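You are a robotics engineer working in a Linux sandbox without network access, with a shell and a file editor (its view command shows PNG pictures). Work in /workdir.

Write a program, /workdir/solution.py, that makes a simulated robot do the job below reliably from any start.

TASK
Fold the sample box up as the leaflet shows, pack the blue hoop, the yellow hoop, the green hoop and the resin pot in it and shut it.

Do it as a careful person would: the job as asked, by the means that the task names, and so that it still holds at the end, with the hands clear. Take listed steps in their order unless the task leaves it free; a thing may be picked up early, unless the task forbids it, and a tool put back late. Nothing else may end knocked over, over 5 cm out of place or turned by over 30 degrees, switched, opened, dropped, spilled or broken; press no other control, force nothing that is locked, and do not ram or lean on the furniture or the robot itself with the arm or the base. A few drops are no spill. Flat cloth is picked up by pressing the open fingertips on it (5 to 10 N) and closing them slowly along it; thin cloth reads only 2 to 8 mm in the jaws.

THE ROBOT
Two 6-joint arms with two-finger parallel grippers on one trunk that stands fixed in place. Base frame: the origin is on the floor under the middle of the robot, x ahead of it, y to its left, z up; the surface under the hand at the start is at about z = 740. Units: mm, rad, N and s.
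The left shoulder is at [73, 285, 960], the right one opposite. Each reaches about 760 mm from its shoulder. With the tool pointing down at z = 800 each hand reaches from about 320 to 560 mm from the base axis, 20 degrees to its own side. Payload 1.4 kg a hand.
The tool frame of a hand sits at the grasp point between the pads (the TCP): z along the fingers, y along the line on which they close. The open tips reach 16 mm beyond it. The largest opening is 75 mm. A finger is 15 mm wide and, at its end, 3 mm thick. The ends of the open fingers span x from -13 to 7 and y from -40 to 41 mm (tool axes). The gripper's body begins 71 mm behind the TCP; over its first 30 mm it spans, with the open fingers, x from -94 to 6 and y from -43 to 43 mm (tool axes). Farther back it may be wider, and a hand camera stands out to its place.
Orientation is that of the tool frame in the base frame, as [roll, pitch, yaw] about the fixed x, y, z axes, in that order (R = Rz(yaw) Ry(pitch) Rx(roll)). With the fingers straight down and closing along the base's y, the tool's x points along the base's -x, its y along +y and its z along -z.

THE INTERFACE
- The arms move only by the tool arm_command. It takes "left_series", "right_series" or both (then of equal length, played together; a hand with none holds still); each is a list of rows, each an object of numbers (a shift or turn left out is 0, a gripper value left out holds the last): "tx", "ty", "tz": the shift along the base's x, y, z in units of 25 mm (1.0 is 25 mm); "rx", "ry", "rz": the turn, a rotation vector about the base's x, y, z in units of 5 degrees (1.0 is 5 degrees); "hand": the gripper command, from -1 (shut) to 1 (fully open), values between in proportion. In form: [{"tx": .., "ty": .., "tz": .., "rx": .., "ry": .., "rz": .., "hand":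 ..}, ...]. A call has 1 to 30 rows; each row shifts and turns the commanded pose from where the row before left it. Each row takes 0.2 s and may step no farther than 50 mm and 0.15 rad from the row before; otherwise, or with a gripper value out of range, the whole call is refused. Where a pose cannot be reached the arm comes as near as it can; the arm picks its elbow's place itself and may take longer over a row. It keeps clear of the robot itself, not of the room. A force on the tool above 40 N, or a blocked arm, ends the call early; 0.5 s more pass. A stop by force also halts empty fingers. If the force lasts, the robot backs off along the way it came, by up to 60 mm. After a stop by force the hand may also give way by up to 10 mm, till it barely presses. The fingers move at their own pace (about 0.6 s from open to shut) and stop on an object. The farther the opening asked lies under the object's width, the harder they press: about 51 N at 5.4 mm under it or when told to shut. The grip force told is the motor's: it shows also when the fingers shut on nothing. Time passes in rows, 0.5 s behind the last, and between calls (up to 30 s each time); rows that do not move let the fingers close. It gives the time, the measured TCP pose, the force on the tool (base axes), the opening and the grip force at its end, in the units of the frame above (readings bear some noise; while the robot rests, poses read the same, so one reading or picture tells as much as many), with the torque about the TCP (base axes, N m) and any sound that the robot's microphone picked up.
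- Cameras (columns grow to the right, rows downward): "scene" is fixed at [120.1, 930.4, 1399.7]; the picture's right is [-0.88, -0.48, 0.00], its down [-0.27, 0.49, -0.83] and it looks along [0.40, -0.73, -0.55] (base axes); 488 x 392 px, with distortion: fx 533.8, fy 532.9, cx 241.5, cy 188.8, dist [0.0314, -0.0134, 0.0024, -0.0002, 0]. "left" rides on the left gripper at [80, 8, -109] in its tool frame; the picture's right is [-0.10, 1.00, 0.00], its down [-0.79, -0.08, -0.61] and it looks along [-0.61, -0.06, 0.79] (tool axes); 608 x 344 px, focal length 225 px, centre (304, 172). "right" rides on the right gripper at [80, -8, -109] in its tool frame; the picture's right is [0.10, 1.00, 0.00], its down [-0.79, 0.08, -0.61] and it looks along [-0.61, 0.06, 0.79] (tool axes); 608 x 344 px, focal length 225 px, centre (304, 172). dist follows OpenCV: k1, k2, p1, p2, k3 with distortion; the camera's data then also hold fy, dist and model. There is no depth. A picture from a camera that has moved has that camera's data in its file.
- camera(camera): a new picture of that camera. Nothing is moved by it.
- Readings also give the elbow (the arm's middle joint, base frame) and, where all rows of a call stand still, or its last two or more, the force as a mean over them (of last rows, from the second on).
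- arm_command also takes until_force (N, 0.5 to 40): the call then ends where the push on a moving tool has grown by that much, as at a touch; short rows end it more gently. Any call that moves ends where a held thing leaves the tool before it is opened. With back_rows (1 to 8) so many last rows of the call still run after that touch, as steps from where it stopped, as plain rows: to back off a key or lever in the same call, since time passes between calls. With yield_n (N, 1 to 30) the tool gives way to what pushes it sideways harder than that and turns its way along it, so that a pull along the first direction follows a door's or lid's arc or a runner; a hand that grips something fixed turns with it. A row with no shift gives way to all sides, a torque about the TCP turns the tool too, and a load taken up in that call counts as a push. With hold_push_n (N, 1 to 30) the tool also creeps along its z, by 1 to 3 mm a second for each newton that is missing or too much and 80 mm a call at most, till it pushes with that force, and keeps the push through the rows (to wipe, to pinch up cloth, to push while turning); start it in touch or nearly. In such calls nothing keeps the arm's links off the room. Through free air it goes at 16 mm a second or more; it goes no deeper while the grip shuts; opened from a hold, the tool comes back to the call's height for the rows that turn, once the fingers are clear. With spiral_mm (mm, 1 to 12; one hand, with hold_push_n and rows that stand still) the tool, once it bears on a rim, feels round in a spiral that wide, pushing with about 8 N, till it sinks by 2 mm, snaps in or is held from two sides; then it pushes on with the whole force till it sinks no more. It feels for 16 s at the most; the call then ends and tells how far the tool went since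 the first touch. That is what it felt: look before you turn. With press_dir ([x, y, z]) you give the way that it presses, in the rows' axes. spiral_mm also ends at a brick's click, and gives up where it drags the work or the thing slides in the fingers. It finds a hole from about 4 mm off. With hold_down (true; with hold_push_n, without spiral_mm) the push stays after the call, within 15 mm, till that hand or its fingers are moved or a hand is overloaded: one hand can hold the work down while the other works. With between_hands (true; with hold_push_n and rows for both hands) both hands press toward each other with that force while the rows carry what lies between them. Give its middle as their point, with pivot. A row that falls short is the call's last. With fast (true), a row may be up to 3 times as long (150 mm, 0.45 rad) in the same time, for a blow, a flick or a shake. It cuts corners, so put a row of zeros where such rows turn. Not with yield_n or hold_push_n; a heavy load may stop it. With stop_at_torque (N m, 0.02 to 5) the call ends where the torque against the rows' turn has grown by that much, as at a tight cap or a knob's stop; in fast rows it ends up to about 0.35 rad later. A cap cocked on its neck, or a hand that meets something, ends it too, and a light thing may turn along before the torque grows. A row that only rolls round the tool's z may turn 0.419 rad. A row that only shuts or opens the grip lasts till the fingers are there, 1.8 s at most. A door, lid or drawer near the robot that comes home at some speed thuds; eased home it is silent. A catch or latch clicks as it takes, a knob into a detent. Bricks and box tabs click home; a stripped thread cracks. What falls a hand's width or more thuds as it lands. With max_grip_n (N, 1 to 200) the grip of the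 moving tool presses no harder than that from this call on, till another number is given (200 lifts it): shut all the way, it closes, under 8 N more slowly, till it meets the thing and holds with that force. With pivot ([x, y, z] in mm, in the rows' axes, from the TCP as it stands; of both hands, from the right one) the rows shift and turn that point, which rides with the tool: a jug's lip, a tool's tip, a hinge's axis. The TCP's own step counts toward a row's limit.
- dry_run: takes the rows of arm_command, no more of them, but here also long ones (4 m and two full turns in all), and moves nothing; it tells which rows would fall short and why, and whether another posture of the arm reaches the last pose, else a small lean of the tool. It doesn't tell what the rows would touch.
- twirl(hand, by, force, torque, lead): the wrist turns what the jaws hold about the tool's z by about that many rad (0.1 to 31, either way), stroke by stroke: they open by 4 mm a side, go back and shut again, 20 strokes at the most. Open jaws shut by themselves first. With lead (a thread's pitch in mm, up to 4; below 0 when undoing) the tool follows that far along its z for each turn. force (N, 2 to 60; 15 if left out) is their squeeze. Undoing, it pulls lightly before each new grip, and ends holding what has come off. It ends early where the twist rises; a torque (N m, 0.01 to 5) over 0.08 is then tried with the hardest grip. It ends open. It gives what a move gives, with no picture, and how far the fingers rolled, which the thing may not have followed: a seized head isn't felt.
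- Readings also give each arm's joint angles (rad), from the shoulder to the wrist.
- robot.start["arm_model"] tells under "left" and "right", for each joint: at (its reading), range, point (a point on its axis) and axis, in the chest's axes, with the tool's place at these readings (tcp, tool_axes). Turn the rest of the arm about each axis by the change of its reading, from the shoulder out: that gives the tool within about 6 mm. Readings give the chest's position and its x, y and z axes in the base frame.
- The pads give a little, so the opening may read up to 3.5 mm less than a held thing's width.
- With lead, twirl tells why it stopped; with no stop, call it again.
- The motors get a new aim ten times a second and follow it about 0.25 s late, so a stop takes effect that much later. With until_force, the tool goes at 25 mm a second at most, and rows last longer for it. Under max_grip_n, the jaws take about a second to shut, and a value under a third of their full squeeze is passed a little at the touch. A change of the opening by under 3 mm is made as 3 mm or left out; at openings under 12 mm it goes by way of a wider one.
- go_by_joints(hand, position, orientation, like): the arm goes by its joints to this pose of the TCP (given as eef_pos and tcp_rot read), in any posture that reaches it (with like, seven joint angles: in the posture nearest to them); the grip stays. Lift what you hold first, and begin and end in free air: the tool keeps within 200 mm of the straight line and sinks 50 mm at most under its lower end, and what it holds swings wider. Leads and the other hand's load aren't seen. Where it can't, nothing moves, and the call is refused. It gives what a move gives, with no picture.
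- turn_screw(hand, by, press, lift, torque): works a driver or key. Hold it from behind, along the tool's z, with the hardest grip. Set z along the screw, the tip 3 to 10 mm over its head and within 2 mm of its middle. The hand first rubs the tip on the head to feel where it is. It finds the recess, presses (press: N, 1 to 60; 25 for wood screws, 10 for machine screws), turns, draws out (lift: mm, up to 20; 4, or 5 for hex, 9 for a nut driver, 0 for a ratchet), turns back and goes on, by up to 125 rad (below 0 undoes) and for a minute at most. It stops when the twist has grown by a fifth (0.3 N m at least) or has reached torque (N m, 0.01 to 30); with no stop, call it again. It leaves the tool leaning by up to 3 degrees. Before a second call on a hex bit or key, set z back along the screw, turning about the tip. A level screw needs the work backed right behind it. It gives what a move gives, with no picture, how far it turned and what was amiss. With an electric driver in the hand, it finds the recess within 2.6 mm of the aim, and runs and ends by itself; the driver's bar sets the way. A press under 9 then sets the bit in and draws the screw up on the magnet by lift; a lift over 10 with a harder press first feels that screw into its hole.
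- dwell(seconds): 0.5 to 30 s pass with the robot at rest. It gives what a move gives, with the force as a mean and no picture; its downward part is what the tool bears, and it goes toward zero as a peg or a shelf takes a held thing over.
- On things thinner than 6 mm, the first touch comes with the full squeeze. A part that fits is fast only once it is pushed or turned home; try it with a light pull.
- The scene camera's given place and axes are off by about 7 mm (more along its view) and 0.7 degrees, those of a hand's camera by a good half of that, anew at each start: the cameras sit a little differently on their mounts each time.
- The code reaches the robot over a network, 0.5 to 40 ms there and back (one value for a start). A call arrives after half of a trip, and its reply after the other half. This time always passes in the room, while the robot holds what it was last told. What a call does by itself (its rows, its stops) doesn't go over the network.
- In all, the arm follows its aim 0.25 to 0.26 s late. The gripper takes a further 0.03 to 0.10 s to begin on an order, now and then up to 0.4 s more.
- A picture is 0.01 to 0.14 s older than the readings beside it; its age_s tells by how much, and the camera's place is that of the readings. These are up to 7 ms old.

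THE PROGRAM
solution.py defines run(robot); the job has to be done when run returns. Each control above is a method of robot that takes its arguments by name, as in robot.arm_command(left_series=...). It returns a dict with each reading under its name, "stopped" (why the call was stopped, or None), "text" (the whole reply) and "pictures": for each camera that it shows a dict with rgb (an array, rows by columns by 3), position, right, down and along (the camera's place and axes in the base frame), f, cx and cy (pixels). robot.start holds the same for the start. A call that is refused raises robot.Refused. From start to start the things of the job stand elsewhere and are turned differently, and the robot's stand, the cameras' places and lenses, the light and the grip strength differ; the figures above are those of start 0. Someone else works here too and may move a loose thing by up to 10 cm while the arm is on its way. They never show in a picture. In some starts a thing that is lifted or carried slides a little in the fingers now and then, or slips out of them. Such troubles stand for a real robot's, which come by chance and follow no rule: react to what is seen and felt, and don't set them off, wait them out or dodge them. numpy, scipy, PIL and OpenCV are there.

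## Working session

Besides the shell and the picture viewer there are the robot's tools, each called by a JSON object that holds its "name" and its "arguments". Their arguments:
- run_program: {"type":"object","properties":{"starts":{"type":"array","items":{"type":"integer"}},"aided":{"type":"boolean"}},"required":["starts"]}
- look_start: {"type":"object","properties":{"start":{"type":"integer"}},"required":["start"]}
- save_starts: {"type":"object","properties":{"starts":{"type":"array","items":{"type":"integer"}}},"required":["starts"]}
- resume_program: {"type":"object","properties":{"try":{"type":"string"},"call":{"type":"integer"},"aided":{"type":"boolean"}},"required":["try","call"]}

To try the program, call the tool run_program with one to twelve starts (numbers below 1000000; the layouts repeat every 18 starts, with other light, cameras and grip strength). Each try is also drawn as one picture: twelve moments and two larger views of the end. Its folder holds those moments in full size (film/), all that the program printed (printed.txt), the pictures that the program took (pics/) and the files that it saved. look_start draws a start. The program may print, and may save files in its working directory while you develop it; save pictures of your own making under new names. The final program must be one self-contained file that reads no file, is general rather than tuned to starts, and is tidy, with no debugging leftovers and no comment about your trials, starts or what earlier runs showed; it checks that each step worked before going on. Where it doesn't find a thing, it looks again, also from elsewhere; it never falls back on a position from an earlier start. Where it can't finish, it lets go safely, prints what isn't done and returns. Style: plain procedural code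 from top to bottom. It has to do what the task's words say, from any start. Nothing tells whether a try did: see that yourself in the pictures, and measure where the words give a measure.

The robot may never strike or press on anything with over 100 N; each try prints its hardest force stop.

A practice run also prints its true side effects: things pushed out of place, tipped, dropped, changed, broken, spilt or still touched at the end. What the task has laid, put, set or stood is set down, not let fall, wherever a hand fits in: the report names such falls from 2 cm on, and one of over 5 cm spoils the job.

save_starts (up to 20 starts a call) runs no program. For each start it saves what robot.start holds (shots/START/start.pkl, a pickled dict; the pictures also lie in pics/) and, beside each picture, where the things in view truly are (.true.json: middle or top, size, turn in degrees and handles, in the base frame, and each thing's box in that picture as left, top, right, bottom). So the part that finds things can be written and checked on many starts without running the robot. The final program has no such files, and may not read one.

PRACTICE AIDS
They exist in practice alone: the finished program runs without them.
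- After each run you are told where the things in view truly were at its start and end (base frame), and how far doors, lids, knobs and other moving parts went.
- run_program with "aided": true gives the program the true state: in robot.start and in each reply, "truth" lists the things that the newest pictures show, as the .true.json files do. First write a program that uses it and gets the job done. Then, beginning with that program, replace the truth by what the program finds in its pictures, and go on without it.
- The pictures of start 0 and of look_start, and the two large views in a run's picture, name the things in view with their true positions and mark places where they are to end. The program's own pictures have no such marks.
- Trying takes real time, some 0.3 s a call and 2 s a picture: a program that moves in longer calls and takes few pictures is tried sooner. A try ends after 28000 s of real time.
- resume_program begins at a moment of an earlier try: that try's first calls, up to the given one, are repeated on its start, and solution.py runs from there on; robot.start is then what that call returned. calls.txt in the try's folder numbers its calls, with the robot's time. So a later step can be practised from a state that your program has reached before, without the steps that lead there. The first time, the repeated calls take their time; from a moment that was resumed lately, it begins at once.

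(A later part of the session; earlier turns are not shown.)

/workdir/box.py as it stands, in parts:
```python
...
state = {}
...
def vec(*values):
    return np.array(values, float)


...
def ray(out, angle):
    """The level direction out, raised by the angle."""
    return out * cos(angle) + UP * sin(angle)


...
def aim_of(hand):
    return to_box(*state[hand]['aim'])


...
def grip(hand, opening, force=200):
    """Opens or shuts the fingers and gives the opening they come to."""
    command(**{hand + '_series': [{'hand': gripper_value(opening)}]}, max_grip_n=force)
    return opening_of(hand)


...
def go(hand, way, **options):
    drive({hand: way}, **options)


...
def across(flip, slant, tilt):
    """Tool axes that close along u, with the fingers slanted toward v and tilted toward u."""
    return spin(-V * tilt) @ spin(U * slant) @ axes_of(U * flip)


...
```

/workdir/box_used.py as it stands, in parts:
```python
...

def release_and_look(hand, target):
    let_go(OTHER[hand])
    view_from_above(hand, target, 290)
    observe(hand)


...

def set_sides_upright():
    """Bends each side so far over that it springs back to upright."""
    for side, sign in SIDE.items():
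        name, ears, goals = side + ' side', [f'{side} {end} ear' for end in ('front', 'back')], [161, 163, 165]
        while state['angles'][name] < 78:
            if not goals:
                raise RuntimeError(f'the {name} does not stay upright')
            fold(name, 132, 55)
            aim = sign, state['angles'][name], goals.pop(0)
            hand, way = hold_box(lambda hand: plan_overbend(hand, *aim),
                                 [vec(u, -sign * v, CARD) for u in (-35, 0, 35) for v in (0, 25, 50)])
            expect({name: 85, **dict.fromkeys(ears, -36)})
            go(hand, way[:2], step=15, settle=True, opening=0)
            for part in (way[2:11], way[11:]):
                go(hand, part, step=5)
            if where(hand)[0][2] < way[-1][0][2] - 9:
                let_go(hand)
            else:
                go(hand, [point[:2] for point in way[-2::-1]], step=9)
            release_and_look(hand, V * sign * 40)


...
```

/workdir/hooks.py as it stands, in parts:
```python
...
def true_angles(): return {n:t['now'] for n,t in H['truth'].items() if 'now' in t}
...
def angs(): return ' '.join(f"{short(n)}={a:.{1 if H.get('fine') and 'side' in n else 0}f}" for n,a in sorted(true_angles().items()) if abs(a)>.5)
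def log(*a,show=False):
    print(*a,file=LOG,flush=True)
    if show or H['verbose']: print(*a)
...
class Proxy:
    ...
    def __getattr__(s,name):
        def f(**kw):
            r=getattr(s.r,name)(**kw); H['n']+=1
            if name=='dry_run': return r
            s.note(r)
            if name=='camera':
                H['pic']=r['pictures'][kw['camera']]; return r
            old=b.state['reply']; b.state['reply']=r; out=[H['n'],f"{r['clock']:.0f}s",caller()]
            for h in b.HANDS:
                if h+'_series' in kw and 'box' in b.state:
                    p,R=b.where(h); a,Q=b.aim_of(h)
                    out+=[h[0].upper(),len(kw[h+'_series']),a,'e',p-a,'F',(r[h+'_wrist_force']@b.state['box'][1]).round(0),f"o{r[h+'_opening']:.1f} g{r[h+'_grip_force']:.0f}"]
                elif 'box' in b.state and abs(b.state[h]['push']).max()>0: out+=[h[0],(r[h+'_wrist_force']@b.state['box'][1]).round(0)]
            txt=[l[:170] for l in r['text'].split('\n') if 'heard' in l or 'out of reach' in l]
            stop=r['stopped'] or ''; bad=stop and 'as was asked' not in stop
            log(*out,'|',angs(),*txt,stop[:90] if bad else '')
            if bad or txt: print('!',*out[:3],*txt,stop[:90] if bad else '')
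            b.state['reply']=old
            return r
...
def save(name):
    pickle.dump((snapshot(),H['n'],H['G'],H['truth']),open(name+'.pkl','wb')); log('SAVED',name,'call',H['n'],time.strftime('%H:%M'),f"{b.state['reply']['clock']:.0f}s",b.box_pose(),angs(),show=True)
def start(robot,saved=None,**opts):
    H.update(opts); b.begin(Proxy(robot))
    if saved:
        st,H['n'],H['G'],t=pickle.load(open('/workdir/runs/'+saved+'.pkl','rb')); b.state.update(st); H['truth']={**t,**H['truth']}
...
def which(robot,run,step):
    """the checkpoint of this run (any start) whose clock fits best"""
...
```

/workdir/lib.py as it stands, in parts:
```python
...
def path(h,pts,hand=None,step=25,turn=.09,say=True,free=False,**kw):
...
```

```bash
cd /workdir; cat runs/082_start0/log.txt | cut -c1-200 | sed 's/lbe=84 //; s/rbe=88 //' | tail -n +6
```

```text
322 627s press:1098<run:15 R 5 [ 20.  -45.    2.6] e [-1.7 -0.4 -5.5] F [ 1. -4. 26.] o0.0 g40 | iw=3 lfe=86 ls=80.6 rfe=90 rs=82.7 wt=24 
323 628s run:16 L 3 [-184.   -58.8   24.2] e [-5.8 -0.8 -1.5] F [ 0. -0.  1.] o0.0 g40 r [ 0. -5. 25.] | iw=3 lfe=86 ls=80.6 rfe=90 rs=82.7 wt=24 
324 629s run:17 L 1 [-178.6  -65.6   12. ] e [ 1.8  2.2 -1.8] F [-3.  2.  2.] o0.0 g39 r [ 1. -4. 26.] | iw=3 lfe=86 ls=80.6 rfe=90 rs=82.7 wt=24 
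325 632s run:18 L 11 [-148.5  -65.6   40. ] e [ 5.5 -0.3  3.5] F [-2.  0. -0.] o0.0 g39 r [ 1. -4. 25.] | fw=9 iw=11 lfe=86 ls=80.6 rfe=90 rs=82.7 wt=53 
326 634s run:19 L 7 [-125.8  -65.6   57.7] e [ 1.1 -0.2  1.6] F [-2. -2. -2.] o0.0 g39 r [ 1. -4. 26.] | fw=22 iw=12 lfe=86 ls=80.6 rfe=90 rs=82.7 wt=55 
327 636s run:20 L 3 [-119.7  -57.    62.2] e [-0.4 -4.1  4.7] F [-3. -1. -1.] o19.6 g0 r [ 1. -3. 25.] | fw=36 iw=11 lfe=86 ls=80.6 rfe=90 rs=82.7 wt=55 
328 636s run:20 L 2 [-110.8  -57.    66.5] e [ 2.2 -2.9  5.8] F [-3.  2.  2.] o40.0 g0 r [ 1. -4. 24.] | fw=54 iw=11 lfe=86 ls=80.6 rfe=90 rs=82.7 wt=52 
329 638s run:20 L 3 [-98.4 -57.   67.7] e [ 2.5 -2.4  3.9] F [-2. -0.  0.] o55.0 g0 r [ 0. -3. 25.] | fw=68 iw=10 lfe=86 ls=80.6 rfe=90 rs=82.7 wt=51 
330 639s run:20 L 4 [-79.5 -57.   66.6] e [ 2.1 -2.6  3.4] F [-3. -1.  2.] o55.2 g0 r [ 0. -3. 25.] | fw=84 iw=10 lfe=88 ls=80.3 rfe=90 rs=82.7 wt=49 
331 640s run:20 L 3 [-66.4 -57.   60.9] e [ 0.7 -2.3  2.4] F [-4. -0.  3.] o55.0 g0 r [ 2. -3. 23.] | fw=92 iw=12 lfe=99 ls=81.2 rfe=101 rs=82.6 wt=50 
332 641s run:20 L 3 [-60.3 -57.   51.9] e [-2.6 -3.2  3.2] F [-6.  2.  6.] o54.8 g0 r [ 1. -3. 24.] | fw=92 iw=27 lfe=99 ls=81.7 rfe=101 rs=82.6 wt=50 
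333 642s run:20 L 2 [-55.  -57.   45.5] e [ 0.8 -4.2  5.7] F [-4.  1.  5.] o48.0 g0 r [ 1. -4. 26.] | fw=91 iw=37 lfe=98 ls=82.8 rfe=98 rs=82.8 wt=52 
334 643s run:20 L 2 [-52.6 -57.   41.1] e [-2.7 -5.5  7.2] F [-4.  1.  8.] o41.2 g0 r [ 1. -3. 25.] | fw=91 iw=48 lfe=97 ls=83.5 rfe=97 rs=83.5 wt=51 
335 644s run:20 L 2 [-53.4 -57.   35.5] e [-3.3 -6.  10. ] F [-3.  3.  8.] o35.8 g1 r [ 1. -3. 24.] | fw=91 iw=66 lfe=95 ls=83.8 rfe=95 rs=83.8 wt=46 
336 645s run:20 L 2 [-56.  -57.   30.4] e [-2.9 -6.1 12.5] F [-3.  3.  8.] o31.6 g3 r [ 0. -3. 25.] | fw=91 iw=78 lfe=94 ls=84.3 rfe=94 rs=84.3 wt=46 
337 646s run:20 L 2 [-59.9 -57.   26.4] e [-1.7 -6.1 14.6] F [-3.  5. 10.] o27.6 g8 r [ 1. -4. 25.] | fw=91 iw=90 lfe=93 ls=84.7 rfe=93 rs=84.7 wt=44 
338 647s grip:206<run:21 L 1 [-59.9 -57.   26.4] e [-3.5 -6.6 14.8] F [ 0.  4. 10.] o24.4 g7 r [ 2. -4. 26.] | fw=91 iw=96 lfe=92 ls=85.3 rfe=92 rs=85.4 wt=44 
339 649s run:24 L 1 [-60.7 -57.   25.2] e [-3.8 -6.3 14.7] F [-1.  3. 10.] o21.2 g9 r [ 1. -3. 24.] | fw=91 iw=100 lfe=92 ls=85.8 rfe=92 rs=85.8 wt=45 
340 650s run:24 L 1 [-60.7 -57.   26. ] e [-5.  -6.1 12.1] F [-3.  2.  9.] o18.4 g11 r [ 1. -4. 24.] | fw=91 iw=104 lfe=92 ls=86.2 rfe=92 rs=86.2 wt=47 
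341 651s run:24 L 1 [-60.5 -57.   26.7] e [-5.4 -6.2 10.8] F [-4.  1.  7.] o16.4 g9 r [ 0. -4. 25.] | fw=90 iw=108 lfe=91 ls=86.6 rfe=91 rs=86.6 wt=48 
SAVED squeezed call 341 04:03 651s [438.4  69.7 -19.7] fw=90 iw=108 lfe=91 ls=86.6 rfe=91 rs=86.6 wt=48
342 654s let_go:349<run:27 R 10 [ 18.1 -45.1  75. ] e [-0.3  1.4 -0.8] F [-0. -1. -2.] o0.0 g39 | fw=90 iw=118 lfe=90 ls=87.3 rfe=90 rs=87.3 wt=50 
343 655s grip:206<run:28 L 1 [-60.5 -57.   26.7] e [ 0.1 -5.4  9.1] F [-1.  0.  4.] o10.8 g8 | fw=90 iw=120 lfe=90 ls=87.4 rfe=90 rs=87.4 wt=50 
SAVED free call 343 04:03 655s [438.4  69.7 -19.7] fw=90 iw=120 lfe=90 ls=87.4 rfe=90 rs=87.4 wt=50
344 656s run:32 L 1 [-60.5 -57.   24.7] e [-0.5 -5.7 10.1] F [-2.  4. 10.] o10.6 g6 | fw=90 iw=121 lfe=90 ls=87.5 rfe=90 rs=87.5 wt=51 
345 656s run:32 L 1 [-60.5 -57.   22.7] e [ 0.6 -6.4 10.6] F [-4.  2. 12.] o10.8 g7 | fw=90 iw=121 lfe=90 ls=87.6 rfe=90 rs=87.6 wt=52 
346 657s run:32 L 1 [-60.5 -57.   20.7] e [ 0.4 -6.9 10.8] F [-3.  2. 10.] o10.4 g6 | fw=90 iw=120 lfe=90 ls=87.6 rfe=90 rs=87.6 wt=54 
347 658s run:32 L 1 [-60.5 -57.   18.7] e [ 0.3 -6.9 12.3] F [-4.  2. 16.] o10.4 g6 | fw=90 iw=120 lfe=90 ls=87.7 rfe=90 rs=87.7 wt=54 
348 658s run:32 L 1 [-60.5 -57.   16.7] e [ 0.2 -7.  13.8] F [-4.  3. 20.] o10.4 g5 | fw=90 iw=119 lfe=90 ls=87.8 rfe=90 rs=87.8 wt=55 
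349 659s run:32 L 1 [-60.5 -57.   14.7] e [ 0.1 -6.9 15. ] F [-3.  2. 26.] o10.6 g6 | fw=90 iw=115 lfe=90 ls=87.9 rfe=90 rs=87.9 wt=60 
350 660s run:32 L 1 [-60.5 -57.   12.7] e [-0.  -7.  15.6] F [-4.  3. 27.] o10.6 g7 | fw=90 iw=107 lfe=90 ls=88.3 rfe=90 rs=88.3 wt=69 
351 661s run:32 L 1 [-60.5 -57.   10.7] e [-0.7 -6.8 16. ] F [-5.  3. 30.] o10.6 g6 | fw=90 iw=107 lfe=90 ls=88.3 rfe=90 rs=88.3 wt=69 
SAVED end call 351 04:03 661s [438.4  69.7 -19.7] fw=90 iw=107 lfe=90 ls=88.3 rfe=90 rs=88.3 wt=69
```

```bash
cd /workdir; cp solution.py old/sol_082.py
cat > solution.py <<'EOF'
import sys; sys.path.insert(0,'/workdir')
from hooks import *
from box import *
import box as b
def run(robot):
    start(robot,saved=which(robot,'082','end'),cheat=True,fine=True)
    hand,end=state['roll']
    tip,axes=aim_of(hand)
    grip(hand,14)
    for z in np.arange(tip[2]-1,-8,-1):
        go(hand,[(vec(tip[0],tip[1],z),axes)])
        if state['clicks'] or state['reply'][hand+'_wrist_force'][2]>36: break
    save('end')
EOF
```

```text
(no output)
```

{"name": "resume_program", "arguments": {"try": "082_start0", "call": 351, "aided": true}}

```text
start 0: the program ran to its end; ended at 666 s after 6 calls; force stops 0; side effects: sample box front is still touched; sample box roll is still touched; picture: runs/083_start0/film.png
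truly, at the start (base frame, mm): sample box middle [375.0, 17.0, 741.0], turned -80.0 degrees; blue hoop middle [428.0, -212.0, 758.0], turned 169.0 degrees; sample box inside top [377.0, 17.0, 743.0], turned -80.0 degrees; yellow hoop middle [350.0, -197.0, 758.0], turned 169.0 degrees; green hoop middle [413.0, -295.0, 758.0], turned 169.0 degrees; resin pot middle [334.0, -280.0, 759.0], turned 169.0 degrees; sample box front wall middle [283.0, 1.0, 741.0], turned to -0.0 degrees (shut 90.0, open 0.0); sample box wall top middle [256.0, -3.0, 741.0], turned to -0.0 degrees (shut 90.0, open 0.0); sample box inner wall middle [230.0, -8.0, 741.0], turned to -0.0 degrees (shut 90.0, open 0.0); sample box left front ear middle [263.0, 110.0, 741.0], turned to -0.0 degrees (shut 90.0, open 0.0); sample box right front ear middle [300.0, -108.0, 741.0], turned to -0.0 degrees (shut 90.0, open 0.0); sample board middle [381.0, -246.0, 744.0], turned 169.0 degrees; sample box left side middle [357.0, 126.0, 741.0], turned to 0.0 degrees (shut 90.0, open 0.0); sample box right side middle [394.0, -92.0, 741.0], turned to 0.0 degrees (shut 90.0, open 0.0); sample box back wall middle [467.0, 33.0, 741.0], turned to -0.0 degrees (shut 90.0, open 0.0); sample box left back ear middle [448.0, 141.0, 741.0], turned to 0.0 degrees (shut 90.0, open 0.0)
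truly, at the end (base frame, mm): sample box middle [435.0, 68.0, 741.0], turned -109.0 degrees; blue hoop middle [428.0, -216.0, 758.0], turned 171.0 degrees; sample box inside top [437.0, 67.0, 743.0], turned -109.0 degrees; yellow hoop middle [349.0, -202.0, 758.0], turned 171.0 degrees; resin pot middle [335.0, -285.0, 759.0], turned 171.0 degrees; sample box right front ear middle [354.0, 35.0, 766.0], turned to 90.1 degrees (shut 90.0, open 0.0); sample box wall top middle [373.0, 89.0, 791.0], turned to 69.5 degrees (shut 90.0, open 0.0); sample box inner wall middle [378.0, 88.0, 768.0], turned to 106.3 degrees (shut 90.0, open 0.0); sample box front wall middle [370.0, 90.0, 766.0], turned to 90.6 degrees (shut 90.0, open 0.0); sample box right side middle [406.0, -15.0, 766.0], turned to 88.4 degrees (shut 90.0, open 0.0); sample box right back ear middle [478.0, -11.0, 766.0], turned to 88.2 degrees (shut 90.0, open 0.0); sample box left front ear middle [392.0, 144.0, 766.0], turned to 90.1 degrees (shut 90.0, open 0.0); sample box back wall middle [523.0, 37.0, 742.0], turned to 0.0 degrees (shut 90.0, open 0.0); sample box left back ear middle [520.0, 102.0, 766.0], turned to 83.8 degrees (shut 90.0, open 0.0); sample box left side middle [464.0, 150.0, 766.0], turned to 88.4 degrees (shut 90.0, open 0.0); sample box lid middle [606.0, 8.0, 742.0], turned to -0.0 degrees (shut 90.0, open 0.0)
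truly, parts that move: sample box front wall turns from 90 (shut) to 0 (open) degrees: -0 at the start, -0 to 91.6 on the way, 90.6 at the end; sample box wall top turns from 90 (shut) to 0 (open) degrees: -0 at the start, -0 to 69.5 on the way, 69.5 at the end; sample box inner wall turns from 90 (shut) to 0 (open) degrees: -0 at the start, -0 to 120.8 on the way, 106.3 at the end; sample box left front ear turns from 90 (shut) to 0 (open) degrees: -0 at the start, -0 to 98.8 on the way, 90.1 at the end; sample box right front ear turns from 90 (shut) to 0 (open) degrees: -0 at the start, -0 to 101.1 on the way, 90.1 at the end; sample box left side turns from 90 (shut) to 0 (open) degrees: 0 at the start, 0 to 89.6 on the way, 88.4 at the end; sample box right side turns from 90 (shut) to 0 (open) degrees: 0 at the start, 0 to 88.4 on the way, 88.4 at the end; sample box back wall turns from 90 (shut) to 0 (open) degrees: -0 at the start, -0.1 to -0 on the way, 0 at the end
resume (np.float64(24.840200056763656), '082_start0/end')
SAVED end call 357 04:06 666s [438.4  69.7 -19.7] fw=91 iw=106 lbe=84 lfe=90 ls=88.4 rbe=88 rfe=90 rs=88.4 wt=70
```

```bash
cd /workdir; cat runs/083_start0/log.txt | cut -c1-200 | sed 's/lbe=84 //; s/rbe=88 //'
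```

```text
352 662s grip:206<run:9 L 1 [-60.5 -57.   10.7] e [ 2.1 -3.7 12.7] F [-6. -1. 29.] o13.2 g0 | fw=91 iw=107 lfe=90 ls=88.3 rfe=90 rs=88.3 wt=69 
353 663s run:11 L 1 [-60.5 -57.    9.7] e [ 1.6 -3.7 13. ] F [-5. -2. 30.] o13.2 g0 | fw=91 iw=107 lfe=90 ls=88.3 rfe=90 rs=88.3 wt=69 
354 663s run:11 L 1 [-60.5 -57.    8.7] e [ 1.4 -3.7 13.2] F [-4. -1. 32.] o13.2 g0 | fw=91 iw=106 lfe=90 ls=88.3 rfe=90 rs=88.3 wt=69 
355 664s run:11 L 1 [-60.5 -57.    7.7] e [ 0.9 -3.7 13. ] F [-7. -2. 32.] o13.2 g0 | fw=91 iw=106 lfe=90 ls=88.3 rfe=90 rs=88.3 wt=69 
356 665s run:11 L 1 [-60.5 -57.    6.7] e [ 1.  -3.8 13.5] F [-7. -3. 33.] o13.0 g0 | fw=91 iw=106 lfe=90 ls=88.3 rfe=90 rs=88.3 wt=69 
357 666s run:11 L 1 [-60.5 -57.    5.7] e [ 1.  -3.8 14.2] F [-8. -2. 36.] o13.0 g0 | fw=91 iw=106 lfe=90 ls=88.4 rfe=90 rs=88.4 wt=70 
SAVED end call 357 04:06 666s [438.4  69.7 -19.7] fw=91 iw=106 lfe=90 ls=88.4 rfe=90 rs=88.4 wt=70
```

```bash
cd /workdir; for r in runs/07[2345]*; do echo $r; grep -h "set_sides_upright\|SAVED" $r/log.txt | grep -v "travel\|CHOOSE\|touch\|press:" | sed 's/set_sides_upright/SSU/g; s/release_and_look/RL/g' | cut -c1-190 | tail -12; done | head -70
```

```text
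runs/072_start0
SAVED roll_front_wall call 306 02:17 610s [414.3  68.6 -19.4] fw=90 iw=126 lbe=84 lfe=90 ls=85 rbe=89 rfe=90 rs=85 wt=9
SAVED lock_front_wall call 315 02:17 622s [414.3  68.6 -19.4] fw=87 iw=119 lbe=84 lfe=89 ls=85 rbe=89 rfe=89 rs=85 wt=5
runs/073_start1
178 322s SSU:1084<run:5 l [-4. -0. 20.] R 4 [ -0.  -49.8  17.7] e [ -0.1  17.3 -14.7] F [-1. -4.  0.] o0.0 g34 | lbe=-38 lfe=-38 ls=86 rs=65 
179 327s SSU:1085<run:5 l [-4.  1. 21.] R 25 [  -7.8 -138.2   67.5] e [-1.2  2.1 -1.2] F [-0.  2. -1.] o0.0 g33 | lbe=-38 lfe=-38 ls=86 rs=50 
192 364s SSU:1082<run:5 l [-3. -1. 19.] R 5 [   0.  -120.6   22.6] e [3.6 2.1 1.8] F [-2. -1.  2.] o0.0 g33 | lbe=-38 lfe=-38 ls=86 rs=50 
193 368s SSU:1084<run:5 l [-2. -0. 19.] R 19 [ -0.  -68.5  37.3] e [ 4.2 14.   3.3] F [-2. -3.  0.] o0.0 g34 | lbe=-38 lfe=-38 ls=86 rs=65 
194 370s SSU:1084<run:5 l [-2. -0. 18.] R 7 [ -0.  -54.4  25.4] e [ 2.6 24.2 -8.7] F [-0. -0.  0.] o0.0 g33 | lbe=-38 lfe=-38 ls=86 rs=65 
195 371s SSU:1084<run:5 l [-0.  0. 16.] R 4 [ -0.  -48.5  14.3] e [  2.6  15.5 -13.4] F [2. 2. 9.] o0.0 g33 | lbe=-38 lfe=-38 ls=86 rs=65 
196 377s SSU:1085<run:5 l [-1.  1. 18.] R 25 [  -7.8 -144.1   60.2] e [ 0.   1.  -1.1] F [1. 1. 0.] o0.0 g33 | lbe=-38 lfe=-38 ls=86 rs=50 
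209 413s SSU:1082<run:5 l [-2.  0. 19.] R 4 [  -0.  -120.5   22.7] e [4.7 3.1 1.1] F [-1. -2.  0.] o0.0 g33 | lbe=-38 lfe=-38 ls=86 rs=50 
210 418s SSU:1084<run:5 l [-2.  0. 18.] R 19 [  0.  -66.5  36.2] e [ 2.  13.7  1.9] F [-1. -3.  0.] o0.0 g33 | lbe=-38 lfe=-38 ls=86 rs=65 
211 419s SSU:1084<run:5 l [-1.  1. 18.] R 6 [  0.  -52.6  22.9] e [  1.9  22.3 -12.9] F [-0. -2.  1.] o0.0 g34 | lbe=-38 lfe=-38 ls=86 rs=65 
212 421s SSU:1084<run:5 l [-1.  0. 17.] R 4 [  0.  -47.5  10.7] e [  0.7  12.1 -11.1] F [-1.  0. 10.] o0.0 g33 | lbe=-38 lfe=-38 ls=86 rs=65 
213 426s SSU:1085<run:5 l [-2.  1. 18.] R 24 [  -7.8 -144.    60.3] e [-1.6  1.4  0.5] F [-0.  1. -0.] o0.0 g33 | lbe=-38 lfe=-38 ls=86 rs=50 
runs/073_start16
174 285s SSU:1084<run:5 L 4 [-0.  49.8 17.7] e [-1.8 -1.  -4.9] F [-0.  4. 21.] o0.0 g44 r [-1. -3. 26.] | lbe=-76 lfe=-76 ls=161 rs=64 
175 290s SSU:1085<run:5 L 25 [ -7.8 138.5  67.3] e [ 0.1 -0.4 -1.5] F [ 1.  1. -1.] o0.0 g43 r [-2. -3. 25.] | lbe=-37 lfe=-37 ls=85 rs=64 
187 323s SSU:1082<run:5 l [-4.  1. 26.] R 5 [   0.  -114.4   30.3] e [3.2 1.1 0.1] F [-1. -1.  2.] o0.0 g38 | lbe=-37 lfe=-37 ls=85 rs=64 
188 328s SSU:1084<run:5 l [-4.  1. 26.] R 19 [  0.  -67.1  36.5] e [3.4 3.6 1.8] F [-1. -5.  2.] o0.0 g39 | lbe=-37 lfe=-37 ls=85 rs=125 
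189 329s SSU:1084<run:5 l [-4.  1. 26.] R 6 [  0.  -55.3  26.6] e [2.6 3.3 0.7] F [ 2. -6. 12.] o0.0 g39 | lbe=-37 lfe=-37 ls=85 rbe=-15 rfe=-15 rs=143 
190 330s SSU:1084<run:5 l [-6.  2. 27.] R 4 [ -0.  -49.8  17.7] e [ 2.1  2.4 -1.1] F [ 0. -4. 18.] o0.0 g39 | lbe=-37 lfe=-37 ls=85 rbe=-60 rfe=-60 rs=156 
191 336s SSU:1085<run:5 l [-4.  2. 26.] R 25 [  -7.8 -137.9   67.8] e [0.2 2.  0.7] F [-0.  1.  0.] o0.0 g39 | lbe=-37 lfe=-37 ls=85 rbe=-36 rfe=-36 rs=85 
SAVED SSU call 197 02:29 346s [431.4  82.  -20.1] lbe=-37 lfe=-37 ls=85 rbe=-36 rfe=-36 rs=85
SAVED fold_ears call 301 02:37 620s [425.1  77.9 -20.8] lbe=75 lfe=89 ls=68 rbe=88 rfe=86 rs=86
SAVED lift_inner_wall call 355 02:39 700s [435.8  72.3 -19.9] fw=1 iw=42 lbe=75 lfe=89 ls=86 rbe=88 rfe=86 rs=86 wt=17
SAVED roll_front_wall call 370 02:40 742s [435.8  72.3 -19.9] iw=42 lbe=75 lfe=90 ls=86 rbe=88 rfe=86 rs=85 wt=16
SAVED lock_front_wall call 379 02:41 753s [435.8  72.3 -19.9] bw=-1 fw=4 iw=42 lbe=75 lfe=95 ls=85 rbe=88 rfe=73 rs=4 wt=16
runs/073_start3
SAVED bring_front_within_reach call 151 02:27 242s [417.8 176.  -19.9] ls=65 rs=63
158 259s SSU:1082<run:5 L 4 [  0.  114.3  30.4] e [-1.8 -1.3  1.6] F [-0. -1.  1.] o0.0 g44 r [-0. -4. 26.] | ls=65 rs=63 
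159 263s SSU:1084<run:5 L 19 [ 0.  67.  36.5] e [-0.4 -1.6 -2.9] F [1. 4. 1.] o0.0 g44 r [ 1. -4. 26.] | ls=124 rs=63 
160 265s SSU:1084<run:5 L 6 [ 0.  55.3 26.6] e [-2.  -1.5 -3. ] F [-1.  8. 14.] o0.0 g44 r [ 0. -4. 26.] | lbe=-14 lfe=-14 ls=143 rs=63 
161 266s SSU:1084<run:5 L 4 [-0.  49.8 17.7] e [-2.9 -1.1 -4.6] F [ 1.  5. 26.] o0.0 g44 r [ 1. -3. 26.] | lbe=-71 lfe=-71 ls=160 rs=63 
162 271s SSU:1085<run:5 L 24 [ -7.8 137.8  68. ] e [-2.1  0.8 -2.5] F [-0. -0. -0.] o0.0 g44 r [ 1. -4. 26.] | lbe=-37 lfe=-37 ls=84 rs=63 
174 303s SSU:1082<run:5 l [ 2.  2. 25.] R 5 [  -0.  -116.1   28.6] e [1.  2.1 0.7] F [-0. -1.  0.] o0.0 g46 | lbe=-37 lfe=-37 ls=84 rs=63 
175 307s SSU:1084<run:5 l [ 2.  3. 26.] R 18 [  0.  -68.6  37.4] e [2.7 5.4 2.2] F [-0. -4.  2.] o0.0 g46 | lbe=-37 lfe=-37 ls=84 rs=130 
176 308s SSU:1084<run:5 l [ 2.  2. 26.] R 6 [  0.  -56.2  27.9] e [1.5 5.3 2.2] F [-1. -9. 13.] o0.0 g46 | lbe=-37 lfe=-37 ls=84 rbe=-19 rfe=-19 rs=144 
177 310s SSU:1084<run:5 l [ 2.  2. 25.] R 4 [ -0.  -50.4  19.1] e [ 2.2  4.7 -2.5] F [-2. -5. 19.] o0.0 g46 | lbe=-37 lfe=-37 ls=84 rbe=-77 rfe=-77 rs=161 
178 315s SSU:1085<run:5 l [ 1.  2. 27.] R 24 [ -25.8 -135.6   59.8] e [1.7 1.8 0.8] F [1. 1. 0.] o0.0 g46 | lbe=-37 lfe=-37 ls=84 rbe=-38 rfe=-38 rs=86 
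SAVED SSU call 184 02:29 324s [416.1 175.9 -19.5] lbe=-37 lfe=-37 ls=84 rbe=-38 rfe=-38 rs=86
runs/074_start0
SAVED rolled call 313 02:54 610s [414.3  68.6 -19.4] fw=90 iw=123 lbe=84 lfe=90 ls=86 rbe=89 rfe=90 rs=86 wt=18
SAVED squeezed call 316 02:54 615s [414.3  68.6 -19.4] fw=90 iw=126 lbe=84 lfe=90 ls=86 rbe=89 rfe=90 rs=86 wt=17
runs/075_start3
157 257s SSU:1158<run:6 L 5 [  0.  113.   28.8] e [-2.4  2.3  2.1] F [ 1. -0. -0.] o0.0 g46 r [-1. -3. 25.] | ls=65 rs=63 
158 261s SSU:1160<run:6 L 16 [ 0.  68.6 35.1] e [ 0.9 -1.  -0.3] F [2. 2. 0.] o0.0 g46 r [-2. -1. 26.] | ls=120 rs=63 
159 262s SSU:1160<run:6 L 4 [-0.  59.7 28.6] e [ 0.3 -2.2 -1.1] F [0. 4. 5.] o0.0 g46 r [-2. -2. 25.] | lbe=-2 lfe=-3 ls=137 rs=63 
160 264s SSU:1160<run:6 L 3 [-0.  56.1 24.4] e [-1.1 -2.4 -1.8] F [-1.  7. 25.] o0.0 g46 r [-1. -2. 25.] | lbe=-9 lfe=-10 ls=143 rs=63 
161 265s SSU:1160<run:6 L 2 [ 0.  53.  19.6] e [-4.6 -0.8 -1.7] F [-0.  6. 27.] o0.0 g46 r [-1.  0. 25.] | lbe=-18 lfe=-18 ls=146 rs=63 
162 266s SSU:1160<run:6 L 2 [-0.  50.7 14.5] e [-6.   0.8 -0.9] F [-2.  4. 31.] o0.0 g46 r [-0. -1. 25.] | lbe=-26 lfe=-26 ls=149 rs=63 
163 267s SSU:1160<run:6 L 2 [ 0.  49.2  9. ] e [-0.9  4.1 10.3] F [-1. -1. 17.] o0.0 g46 r [-1.  0.  9.] | lbe=-35 lfe=-35 ls=150 rs=63 stopped in row 2 (left hand): the force on the tool pa
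```

```bash
cd /workdir
cat > solution.py <<'EOF'
import sys; sys.path.insert(0,'/workdir')
from hooks import *
from box import *
import box as b
def run(robot):
    start(robot,saved=which(robot,'082','end'),cheat=True,fine=True)
    hand,end=state['roll']
    tip,axes=aim_of(hand)
    go(hand,[(vec(tip[0],tip[1],28),axes)],step=5)
    axes=across(end,end*19,1)
    go(hand,[(vec(-63,tip[1],22),axes)],step=3,turn=2)
    grip(hand,0,25)
    save('squeezed')
    grip(hand,0,8)
    for z in np.arange(19,-12,-2):
        go(hand,[(vec(-63,tip[1],z),axes)])
        if state['clicks'] or state['reply'][hand+'_wrist_force'][2]>33: break
    if not state['clicks']: grip(hand,14)
    save('end')
EOF
python - <<'EOF'
s=open('/workdir/hooks.py').read()
s=s.replace("def log(*a","""def tab():
    a=true_angles(); f,w,i=[a.get(n,0) for n in ('front wall','wall top','inner wall')]
    p=np.array([-69.1,0,1.4])+47.9*b.ray(-b.U,f)+6.8*b.ray(-b.U,f+w)+49.3*b.ray(-b.U,f+w+i)
    return f'tab({p[0]:.1f},{p[2]:.1f})' if f+w+i>220 else ''
def log(*a""",1).replace("log(*out,'|',angs(),","log(*out,'|',angs(),tab(),")
open('/workdir/hooks.py','w').write(s)
EOF
```

```text
(no output)
```

{"name": "resume_program", "arguments": {"try": "082_start0", "call": 351, "aided": true}}

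```text
start 0: the program ran to its end; ended at 676 s after 18 calls; force stops 0; side effects: sample box front is still touched; sample box inner is still touched; sample box roll is still touched; picture: runs/084_start0/film.png
truly, at the start (base frame, mm): sample box middle [375.0, 17.0, 741.0], turned -80.0 degrees; blue hoop middle [428.0, -212.0, 758.0], turned 169.0 degrees; sample box inside top [377.0, 17.0, 743.0], turned -80.0 degrees; yellow hoop middle [350.0, -197.0, 758.0], turned 169.0 degrees; green hoop middle [413.0, -295.0, 758.0], turned 169.0 degrees; resin pot middle [334.0, -280.0, 759.0], turned 169.0 degrees; sample box front wall middle [283.0, 1.0, 741.0], turned to -0.0 degrees (shut 90.0, open 0.0); sample box wall top middle [256.0, -3.0, 741.0], turned to -0.0 degrees (shut 90.0, open 0.0); sample box inner wall middle [230.0, -8.0, 741.0], turned to -0.0 degrees (shut 90.0, open 0.0); sample box left front ear middle [263.0, 110.0, 741.0], turned to -0.0 degrees (shut 90.0, open 0.0); sample box right front ear middle [300.0, -108.0, 741.0], turned to -0.0 degrees (shut 90.0, open 0.0); sample board middle [381.0, -246.0, 744.0], turned 169.0 degrees; sample box left side middle [357.0, 126.0, 741.0], turned to 0.0 degrees (shut 90.0, open 0.0); sample box right side middle [394.0, -92.0, 741.0], turned to 0.0 degrees (shut 90.0, open 0.0); sample box back wall middle [467.0, 33.0, 741.0], turned to -0.0 degrees (shut 90.0, open 0.0); sample box left back ear middle [448.0, 141.0, 741.0], turned to 0.0 degrees (shut 90.0, open 0.0)
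truly, at the end (base frame, mm): sample box middle [436.0, 60.0, 741.0], turned -109.0 degrees; blue hoop middle [428.0, -216.0, 758.0], turned 171.0 degrees; sample box inside top [438.0, 59.0, 743.0], turned -109.0 degrees; yellow hoop middle [349.0, -202.0, 758.0], turned 171.0 degrees; green hoop middle [414.0, -298.0, 758.0], turned 171.0 degrees; resin pot middle [335.0, -285.0, 759.0], turned 171.0 degrees; sample box inner wall middle [380.0, 79.0, 768.0], turned to 103.3 degrees (shut 90.0, open 0.0); sample box front wall middle [371.0, 82.0, 766.0], turned to 90.5 degrees (shut 90.0, open 0.0); sample box wall top middle [374.0, 81.0, 791.0], turned to 69.7 degrees (shut 90.0, open 0.0); sample box right side middle [408.0, -23.0, 766.0], turned to 88.4 degrees (shut 90.0, open 0.0); sample box right back ear middle [479.0, -19.0, 766.0], turned to 88.2 degrees (shut 90.0, open 0.0); sample box back wall middle [524.0, 30.0, 742.0], turned to 0.0 degrees (shut 90.0, open 0.0); sample box left back ear middle [520.0, 95.0, 766.0], turned to 83.7 degrees (shut 90.0, open 0.0); sample box left side middle [464.0, 142.0, 766.0], turned to 88.4 degrees (shut 90.0, open 0.0); sample box lid middle [607.0, 1.0, 742.0], turned to -0.0 degrees (shut 90.0, open 0.0); sample box right lid wing middle [578.0, -95.0, 742.0], turned to 0.1 degrees (shut 90.0, open 0.0)
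truly, parts that move: sample box front wall turns from 90 (shut) to 0 (open) degrees: -0 at the start, -0 to 90.5 on the way, 90.5 at the end; sample box wall top turns from 90 (shut) to 0 (open) degrees: -0 at the start, -0 to 69.7 on the way, 69.7 at the end; sample box inner wall turns from 90 (shut) to 0 (open) degrees: -0 at the start, -0 to 116.9 on the way, 103.3 at the end; sample box left front ear turns from 90 (shut) to 0 (open) degrees: -0 at the start, -0 to -0 on the way, -0 at the end; sample box right front ear turns from 90 (shut) to 0 (open) degrees: -0 at the start, -0 to 90 on the way, 90 at the end; sample box left side turns from 90 (shut) to 0 (open) degrees: 0 at the start, 0 to 88.4 on the way, 88.4 at the end; sample box right side turns from 90 (shut) to 0 (open) degrees: 0 at the start, 0 to 88.4 on the way, 88.4 at the end; sample box back wall turns from 90 (shut) to 0 (open) degrees: -0 at the start, -1.7 to -0 on the way, 0 at the end
resume (np.float64(24.840200056763656), '082_start0/end')
SAVED squeezed call 354 04:08 665s [438.4  69.7 -19.7] bw=-1 fw=90 iw=116 lbe=84 lfe=90 ls=88.1 l=-1 rbe=88 rfe=90 rs=88.1 wt=64
SAVED end call 369 04:09 676s [438.4  69.7 -19.7] fw=90 iw=103 lbe=84 lfe=90 ls=88.4 rbe=88 rfe=90 rs=88.4 wt=70
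```

```bash
cd /workdir; cat runs/084_start0/log.txt | cut -c1-200 | sed 's/lbe=84 //; s/rbe=88 //'
```

```text
352 662s run:9 L 4 [-60.5 -57.   28. ] e [ 2.2 -2.3  3.1] F [ 0.  0. -1.] o8.4 g31 | bw=-2 fw=90 iw=116 lfe=90 ls=88.1 l=-1 rfe=90 rs=88.1 wt=64 tab(-62.7,3.0) 
353 664s run:11 L 5 [-63. -57.  22.] e [ 4.8 -6.1 10.3] F [-1.  3.  8.] o8.4 g30 | bw=-1 fw=90 iw=116 lfe=90 ls=88.1 l=-1 rfe=90 rs=88.1 wt=64 tab(-62.7,3.0) 
354 665s grip:206<run:12 L 1 [-63. -57.  22.] e [ 4.8 -6.2 10.3] F [0. 3. 8.] o8.4 g31 | bw=-1 fw=90 iw=116 lfe=90 ls=88.1 l=-1 rfe=90 rs=88.1 wt=64 tab(-62.7,3.0) 
SAVED squeezed call 354 04:08 665s [438.4  69.7 -19.7] bw=-1 fw=90 iw=116 lfe=90 ls=88.1 l=-1 rfe=90 rs=88.1 wt=64
355 666s grip:206<run:14 L 1 [-63. -57.  22.] e [ 4.8 -6.3 10.3] F [-1.  2.  7.] o8.4 g30 | bw=-1 fw=90 iw=116 lfe=90 ls=88.1 l=-1 rfe=90 rs=88.1 wt=64 tab(-62.7,3.0) 
356 666s run:16 L 1 [-63. -57.  19.] e [ 4.8 -6.5 12.2] F [-4.  5. 15.] o8.4 g31 | fw=90 iw=116 lfe=90 ls=88.1 l=-1 rfe=90 rs=88.1 wt=64 tab(-62.7,3.0) 
357 667s run:16 L 1 [-63. -57.  17.] e [ 4.5 -6.5 13.7] F [-2.  6. 15.] o8.4 g31 | fw=90 iw=116 lfe=90 ls=88.1 l=-1 rfe=90 rs=88.1 wt=64 tab(-62.7,3.0) 
358 668s run:16 L 1 [-63. -57.  15.] e [ 4.2 -6.9 15.3] F [-2.  8. 19.] o8.4 g30 | fw=90 iw=116 lfe=90 ls=88.1 l=-1 rfe=90 rs=88.1 wt=64 tab(-62.7,3.0) 
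359 668s run:16 L 1 [-63. -57.  13.] e [  6.1 -11.3  16.7] F [-2.  4. 16.] o8.4 g30 | bw=-1 fw=90 iw=116 lfe=90 ls=88.1 l=-1 rfe=90 rs=88.1 wt=63 tab(-62.8,3.0) 
360 669s run:16 L 1 [-63. -57.  11.] e [  6.4 -12.2  18.1] F [-2.  5. 18.] o8.6 g31 | bw=-1 fw=90 iw=116 lfe=90 ls=88.1 l=-1 rfe=90 rs=88.1 wt=63 tab(-62.8,3.0) 
361 670s run:16 L 1 [-63. -57.   9.] e [  6.5 -12.5  18.8] F [-1.  7. 20.] o8.6 g31 | bw=-1 fw=90 iw=117 lfe=90 ls=88.1 l=-1 rfe=90 rs=88.1 wt=63 tab(-62.7,3.1) 
362 671s run:16 L 1 [-63. -57.   7.] e [  6.5 -12.9  20. ] F [-3.  6. 25.] o8.4 g30 | bw=-1 fw=90 iw=117 lfe=90 ls=88.1 l=-1 rfe=90 rs=88.1 wt=63 tab(-62.8,3.1) 
363 671s run:16 L 1 [-63. -57.   5.] e [  6.4 -13.   21.5] F [-2.  8. 27.] o8.6 g30 | bw=-1 fw=90 iw=117 lfe=90 ls=88.1 l=-1 rfe=90 rs=88.1 wt=63 tab(-62.8,3.1) 
364 672s run:16 L 1 [-63. -57.   3.] e [  6.  -13.3  22.2] F [-5.  8. 29.] o8.6 g31 | bw=-1 fw=90 iw=117 lfe=90 ls=88.1 l=-1 rfe=90 rs=88.1 wt=63 tab(-62.8,3.1) 
365 673s run:16 L 1 [-63. -57.   1.] e [  5.2 -13.3  22.5] F [-3.  9. 29.] o8.6 g30 | bw=-1 fw=90 iw=117 lfe=90 ls=88.1 l=-1 rfe=90 rs=88.1 wt=63 tab(-62.7,3.1) 
366 674s run:16 L 1 [-63. -57.  -1.] e [  4.9 -13.8  23.5] F [-3.  9. 31.] o8.6 g31 | bw=-1 fw=90 iw=117 lfe=90 ls=88.1 l=-1 rfe=90 rs=88.1 wt=63 tab(-62.7,3.1) 
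367 674s run:16 L 1 [-63. -57.  -3.] e [  4.4 -14.3  25.1] F [-4. 10. 33.] o8.6 g31 | bw=-1 fw=90 iw=117 lfe=90 ls=88.1 l=-1 rfe=90 rs=88.1 wt=63 tab(-62.8,3.1) 
368 675s run:16 L 1 [-63. -57.  -5.] e [  4.4 -15.2  26.6] F [-5. 12. 35.] o8.6 g31 | bw=-1 fw=90 iw=117 lfe=90 ls=88.1 l=-1 rfe=90 rs=88.1 wt=63 tab(-62.7,3.0) 
369 676s grip:206<run:18 L 1 [-63. -57.  -5.] e [10.1 -8.8 15.8] F [-4. -1. 27.] o14.2 g2 | fw=90 iw=103 lfe=90 ls=88.4 rfe=90 rs=88.4 wt=70 tab(-56.7,2.6) 
SAVED end call 369 04:09 676s [438.4  69.7 -19.7] fw=90 iw=103 lfe=90 ls=88.4 rfe=90 rs=88.4 wt=70
```

```bash
cd /workdir
cat > solution.py <<'EOF'
import sys; sys.path.insert(0,'/workdir')
from hooks import *
from box import *
import box as b
def run(robot):
    start(robot,saved=which(robot,'084','end'),cheat=True,fine=True)
    hand,end=state['roll']
    tip,axes=aim_of(hand)
    def to(z): go(hand,[(vec(-58,-60,z),axes)],step=1.5)
    to(4)
    for o in (10,8):
        grip(hand,o)
        to(2); to(0); to(-2); to(-4)
        grip(hand,13)
        to(-6); to(-8)
        if state['clicks']: break
        to(4)
    save('end')
EOF
```

```text
(no output)
```

{"name": "resume_program", "arguments": {"try": "084_start0", "call": 369, "aided": true}}

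```text
start 0: the program ran to its end; ended at 686 s after 9 calls; force stops 0; side effects: sample box is still touched; sample box roll is still touched; picture: runs/085_start0/film.png
truly, at the start (base frame, mm): sample box middle [375.0, 17.0, 741.0], turned -80.0 degrees; blue hoop middle [428.0, -212.0, 758.0], turned 169.0 degrees; sample box inside top [377.0, 17.0, 743.0], turned -80.0 degrees; yellow hoop middle [350.0, -197.0, 758.0], turned 169.0 degrees; green hoop middle [413.0, -295.0, 758.0], turned 169.0 degrees; resin pot middle [334.0, -280.0, 759.0], turned 169.0 degrees; sample box front wall middle [283.0, 1.0, 741.0], turned to -0.0 degrees (shut 90.0, open 0.0); sample box wall top middle [256.0, -3.0, 741.0], turned to -0.0 degrees (shut 90.0, open 0.0); sample box inner wall middle [230.0, -8.0, 741.0], turned to -0.0 degrees (shut 90.0, open 0.0); sample box left front ear middle [263.0, 110.0, 741.0], turned to -0.0 degrees (shut 90.0, open 0.0); sample box right front ear middle [300.0, -108.0, 741.0], turned to -0.0 degrees (shut 90.0, open 0.0); sample board middle [381.0, -246.0, 744.0], turned 169.0 degrees; sample box left side middle [357.0, 126.0, 741.0], turned to 0.0 degrees (shut 90.0, open 0.0); sample box right side middle [394.0, -92.0, 741.0], turned to 0.0 degrees (shut 90.0, open 0.0); sample box back wall middle [467.0, 33.0, 741.0], turned to -0.0 degrees (shut 90.0, open 0.0); sample box left back ear middle [448.0, 141.0, 741.0], turned to 0.0 degrees (shut 90.0, open 0.0)
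truly, at the end (base frame, mm): sample box middle [440.0, 63.0, 741.0], turned -109.0 degrees; blue hoop middle [428.0, -216.0, 758.0], turned 171.0 degrees; sample box inside top [441.0, 63.0, 743.0], turned -109.0 degrees; yellow hoop middle [349.0, -202.0, 758.0], turned 171.0 degrees; green hoop middle [414.0, -298.0, 758.0], turned 171.0 degrees; resin pot middle [335.0, -285.0, 759.0], turned 171.0 degrees; sample box right front ear middle [359.0, 30.0, 766.0], turned to 90.4 degrees (shut 90.0, open 0.0); sample box front wall middle [375.0, 86.0, 766.0], turned to 90.6 degrees (shut 90.0, open 0.0); sample box inner wall middle [381.0, 83.0, 767.0], turned to 97.0 degrees (shut 90.0, open 0.0); sample box wall top middle [378.0, 84.0, 790.0], turned to 82.1 degrees (shut 90.0, open 0.0); sample box right side middle [411.0, -19.0, 766.0], turned to 88.9 degrees (shut 90.0, open 0.0); sample box right back ear middle [483.0, -15.0, 766.0], turned to 88.1 degrees (shut 90.0, open 0.0); sample box back wall middle [528.0, 33.0, 742.0], turned to 0.0 degrees (shut 90.0, open 0.0); sample box left back ear middle [524.0, 98.0, 766.0], turned to 83.7 degrees (shut 90.0, open 0.0); sample box left side middle [468.0, 146.0, 766.0], turned to 88.8 degrees (shut 90.0, open 0.0); sample box lid middle [611.0, 4.0, 742.0], turned to -0.0 degrees (shut 90.0, open 0.0)
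truly, parts that move: sample box front wall turns from 90 (shut) to 0 (open) degrees: -0 at the start, -0 to 90.6 on the way, 90.6 at the end; sample box wall top turns from 90 (shut) to 0 (open) degrees: -0 at the start, -0 to 82.1 on the way, 82.1 at the end; sample box inner wall turns from 90 (shut) to 0 (open) degrees: -0 at the start, -0 to 116.9 on the way, 97 at the end; sample box left front ear turns from 90 (shut) to 0 (open) degrees: -0 at the start, -0 to -0 on the way, -0 at the end; sample box right front ear turns from 90 (shut) to 0 (open) degrees: -0 at the start, -0 to 90.4 on the way, 90.4 at the end; sample box left side turns from 90 (shut) to 0 (open) degrees: 0 at the start, 0 to 88.8 on the way, 88.8 at the end; sample box right side turns from 90 (shut) to 0 (open) degrees: 0 at the start, 0 to 88.9 on the way, 88.9 at the end; sample box back wall turns from 90 (shut) to 0 (open) degrees: -0 at the start, -1.7 to -0 on the way, 0 at the end
resume (np.float64(24.996623909300432), '084_start0/end')
! 376 684s grip:206<run:14 heard: click, click 
SAVED end call 378 04:12 686s [438.4  69.7 -19.7] fw=91 iw=97 lbe=84 lfe=90 ls=88.8 rbe=88 rfe=90 rs=88.9 wt=82
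```

```bash
cd /workdir; cat runs/085_start0/log.txt | cut -c1-200 | sed 's/lbe=84 //; s/rbe=88 //; s/lfe=90 //; s/rfe=90 //'
```

```text
370 678s to:9<run:10 L 8 [-58. -60.   4.] e [ 5.9 -3.3  6.8] F [-1.  0.  1.] o14.0 g2 | fw=90 iw=106 ls=88.1 rs=88.2 wt=67 tab(-57.3,3.1) 
371 680s grip:206<run:12 L 1 [-58. -60.   4.] e [ 5.5 -1.6  6.4] F [ 0. -1.  1.] o9.0 g12 | bw=-1 fw=90 iw=115 ls=88.1 rs=88.1 wt=65 tab(-62.8,2.9) 
372 681s to:9<run:13 L 2 [-58. -60.   2.] e [ 5.3 -1.9  6.7] F [-1.  1.  6.] o9.4 g4 | bw=-1 fw=90 iw=116 ls=88.0 rs=88.1 wt=63 tab(-62.7,3.0) 
373 682s to:9<run:13 L 2 [-58. -60.   0.] e [ 5.3 -2.   7.6] F [-1. -0. 16.] o9.6 g5 | fw=90 iw=114 ls=88.1 rs=88.1 wt=65 tab(-62.7,2.8) 
374 683s to:9<run:13 L 2 [-58. -60.  -2.] e [ 5.1 -1.9  8.8] F [-2.  0. 18.] o9.6 g5 | fw=90 iw=108 ls=88.4 rs=88.4 wt=72 tab(-62.7,2.1) 
375 684s to:9<run:13 L 2 [-58. -60.  -4.] e [ 5.  -2.  10.1] F [-3. -1. 20.] o9.6 g6 | fw=90 iw=105 ls=88.6 rs=88.6 wt=76 tab(-62.8,1.7) 
376 684s grip:206<run:14 L 1 [-58. -60.  -4.] e [ 6.1 -0.5  7.6] F [-4. -1. 19.] o12.4 g0 | fw=91 iw=99 ls=88.8 rs=88.9 wt=80 tab(-61.5,1.1) heard: click, click 
377 685s to:9<run:15 L 2 [-58. -60.  -6.] e [ 6.  -0.4  9.2] F [-5. -2. 22.] o12.4 g0 | fw=91 iw=99 ls=88.8 rs=88.9 wt=80 tab(-61.5,1.1) 
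378 686s to:9<run:15 L 2 [-58. -60.  -8.] e [ 5.8 -0.6 10.6] F [-7.  1. 29.] o12.0 g0 | fw=91 iw=97 ls=88.8 rs=88.9 wt=82 tab(-61.6,0.9) 
SAVED end call 378 04:12 686s [438.4  69.7 -19.7] fw=91 iw=97 ls=88.8 rs=88.9 wt=82
```

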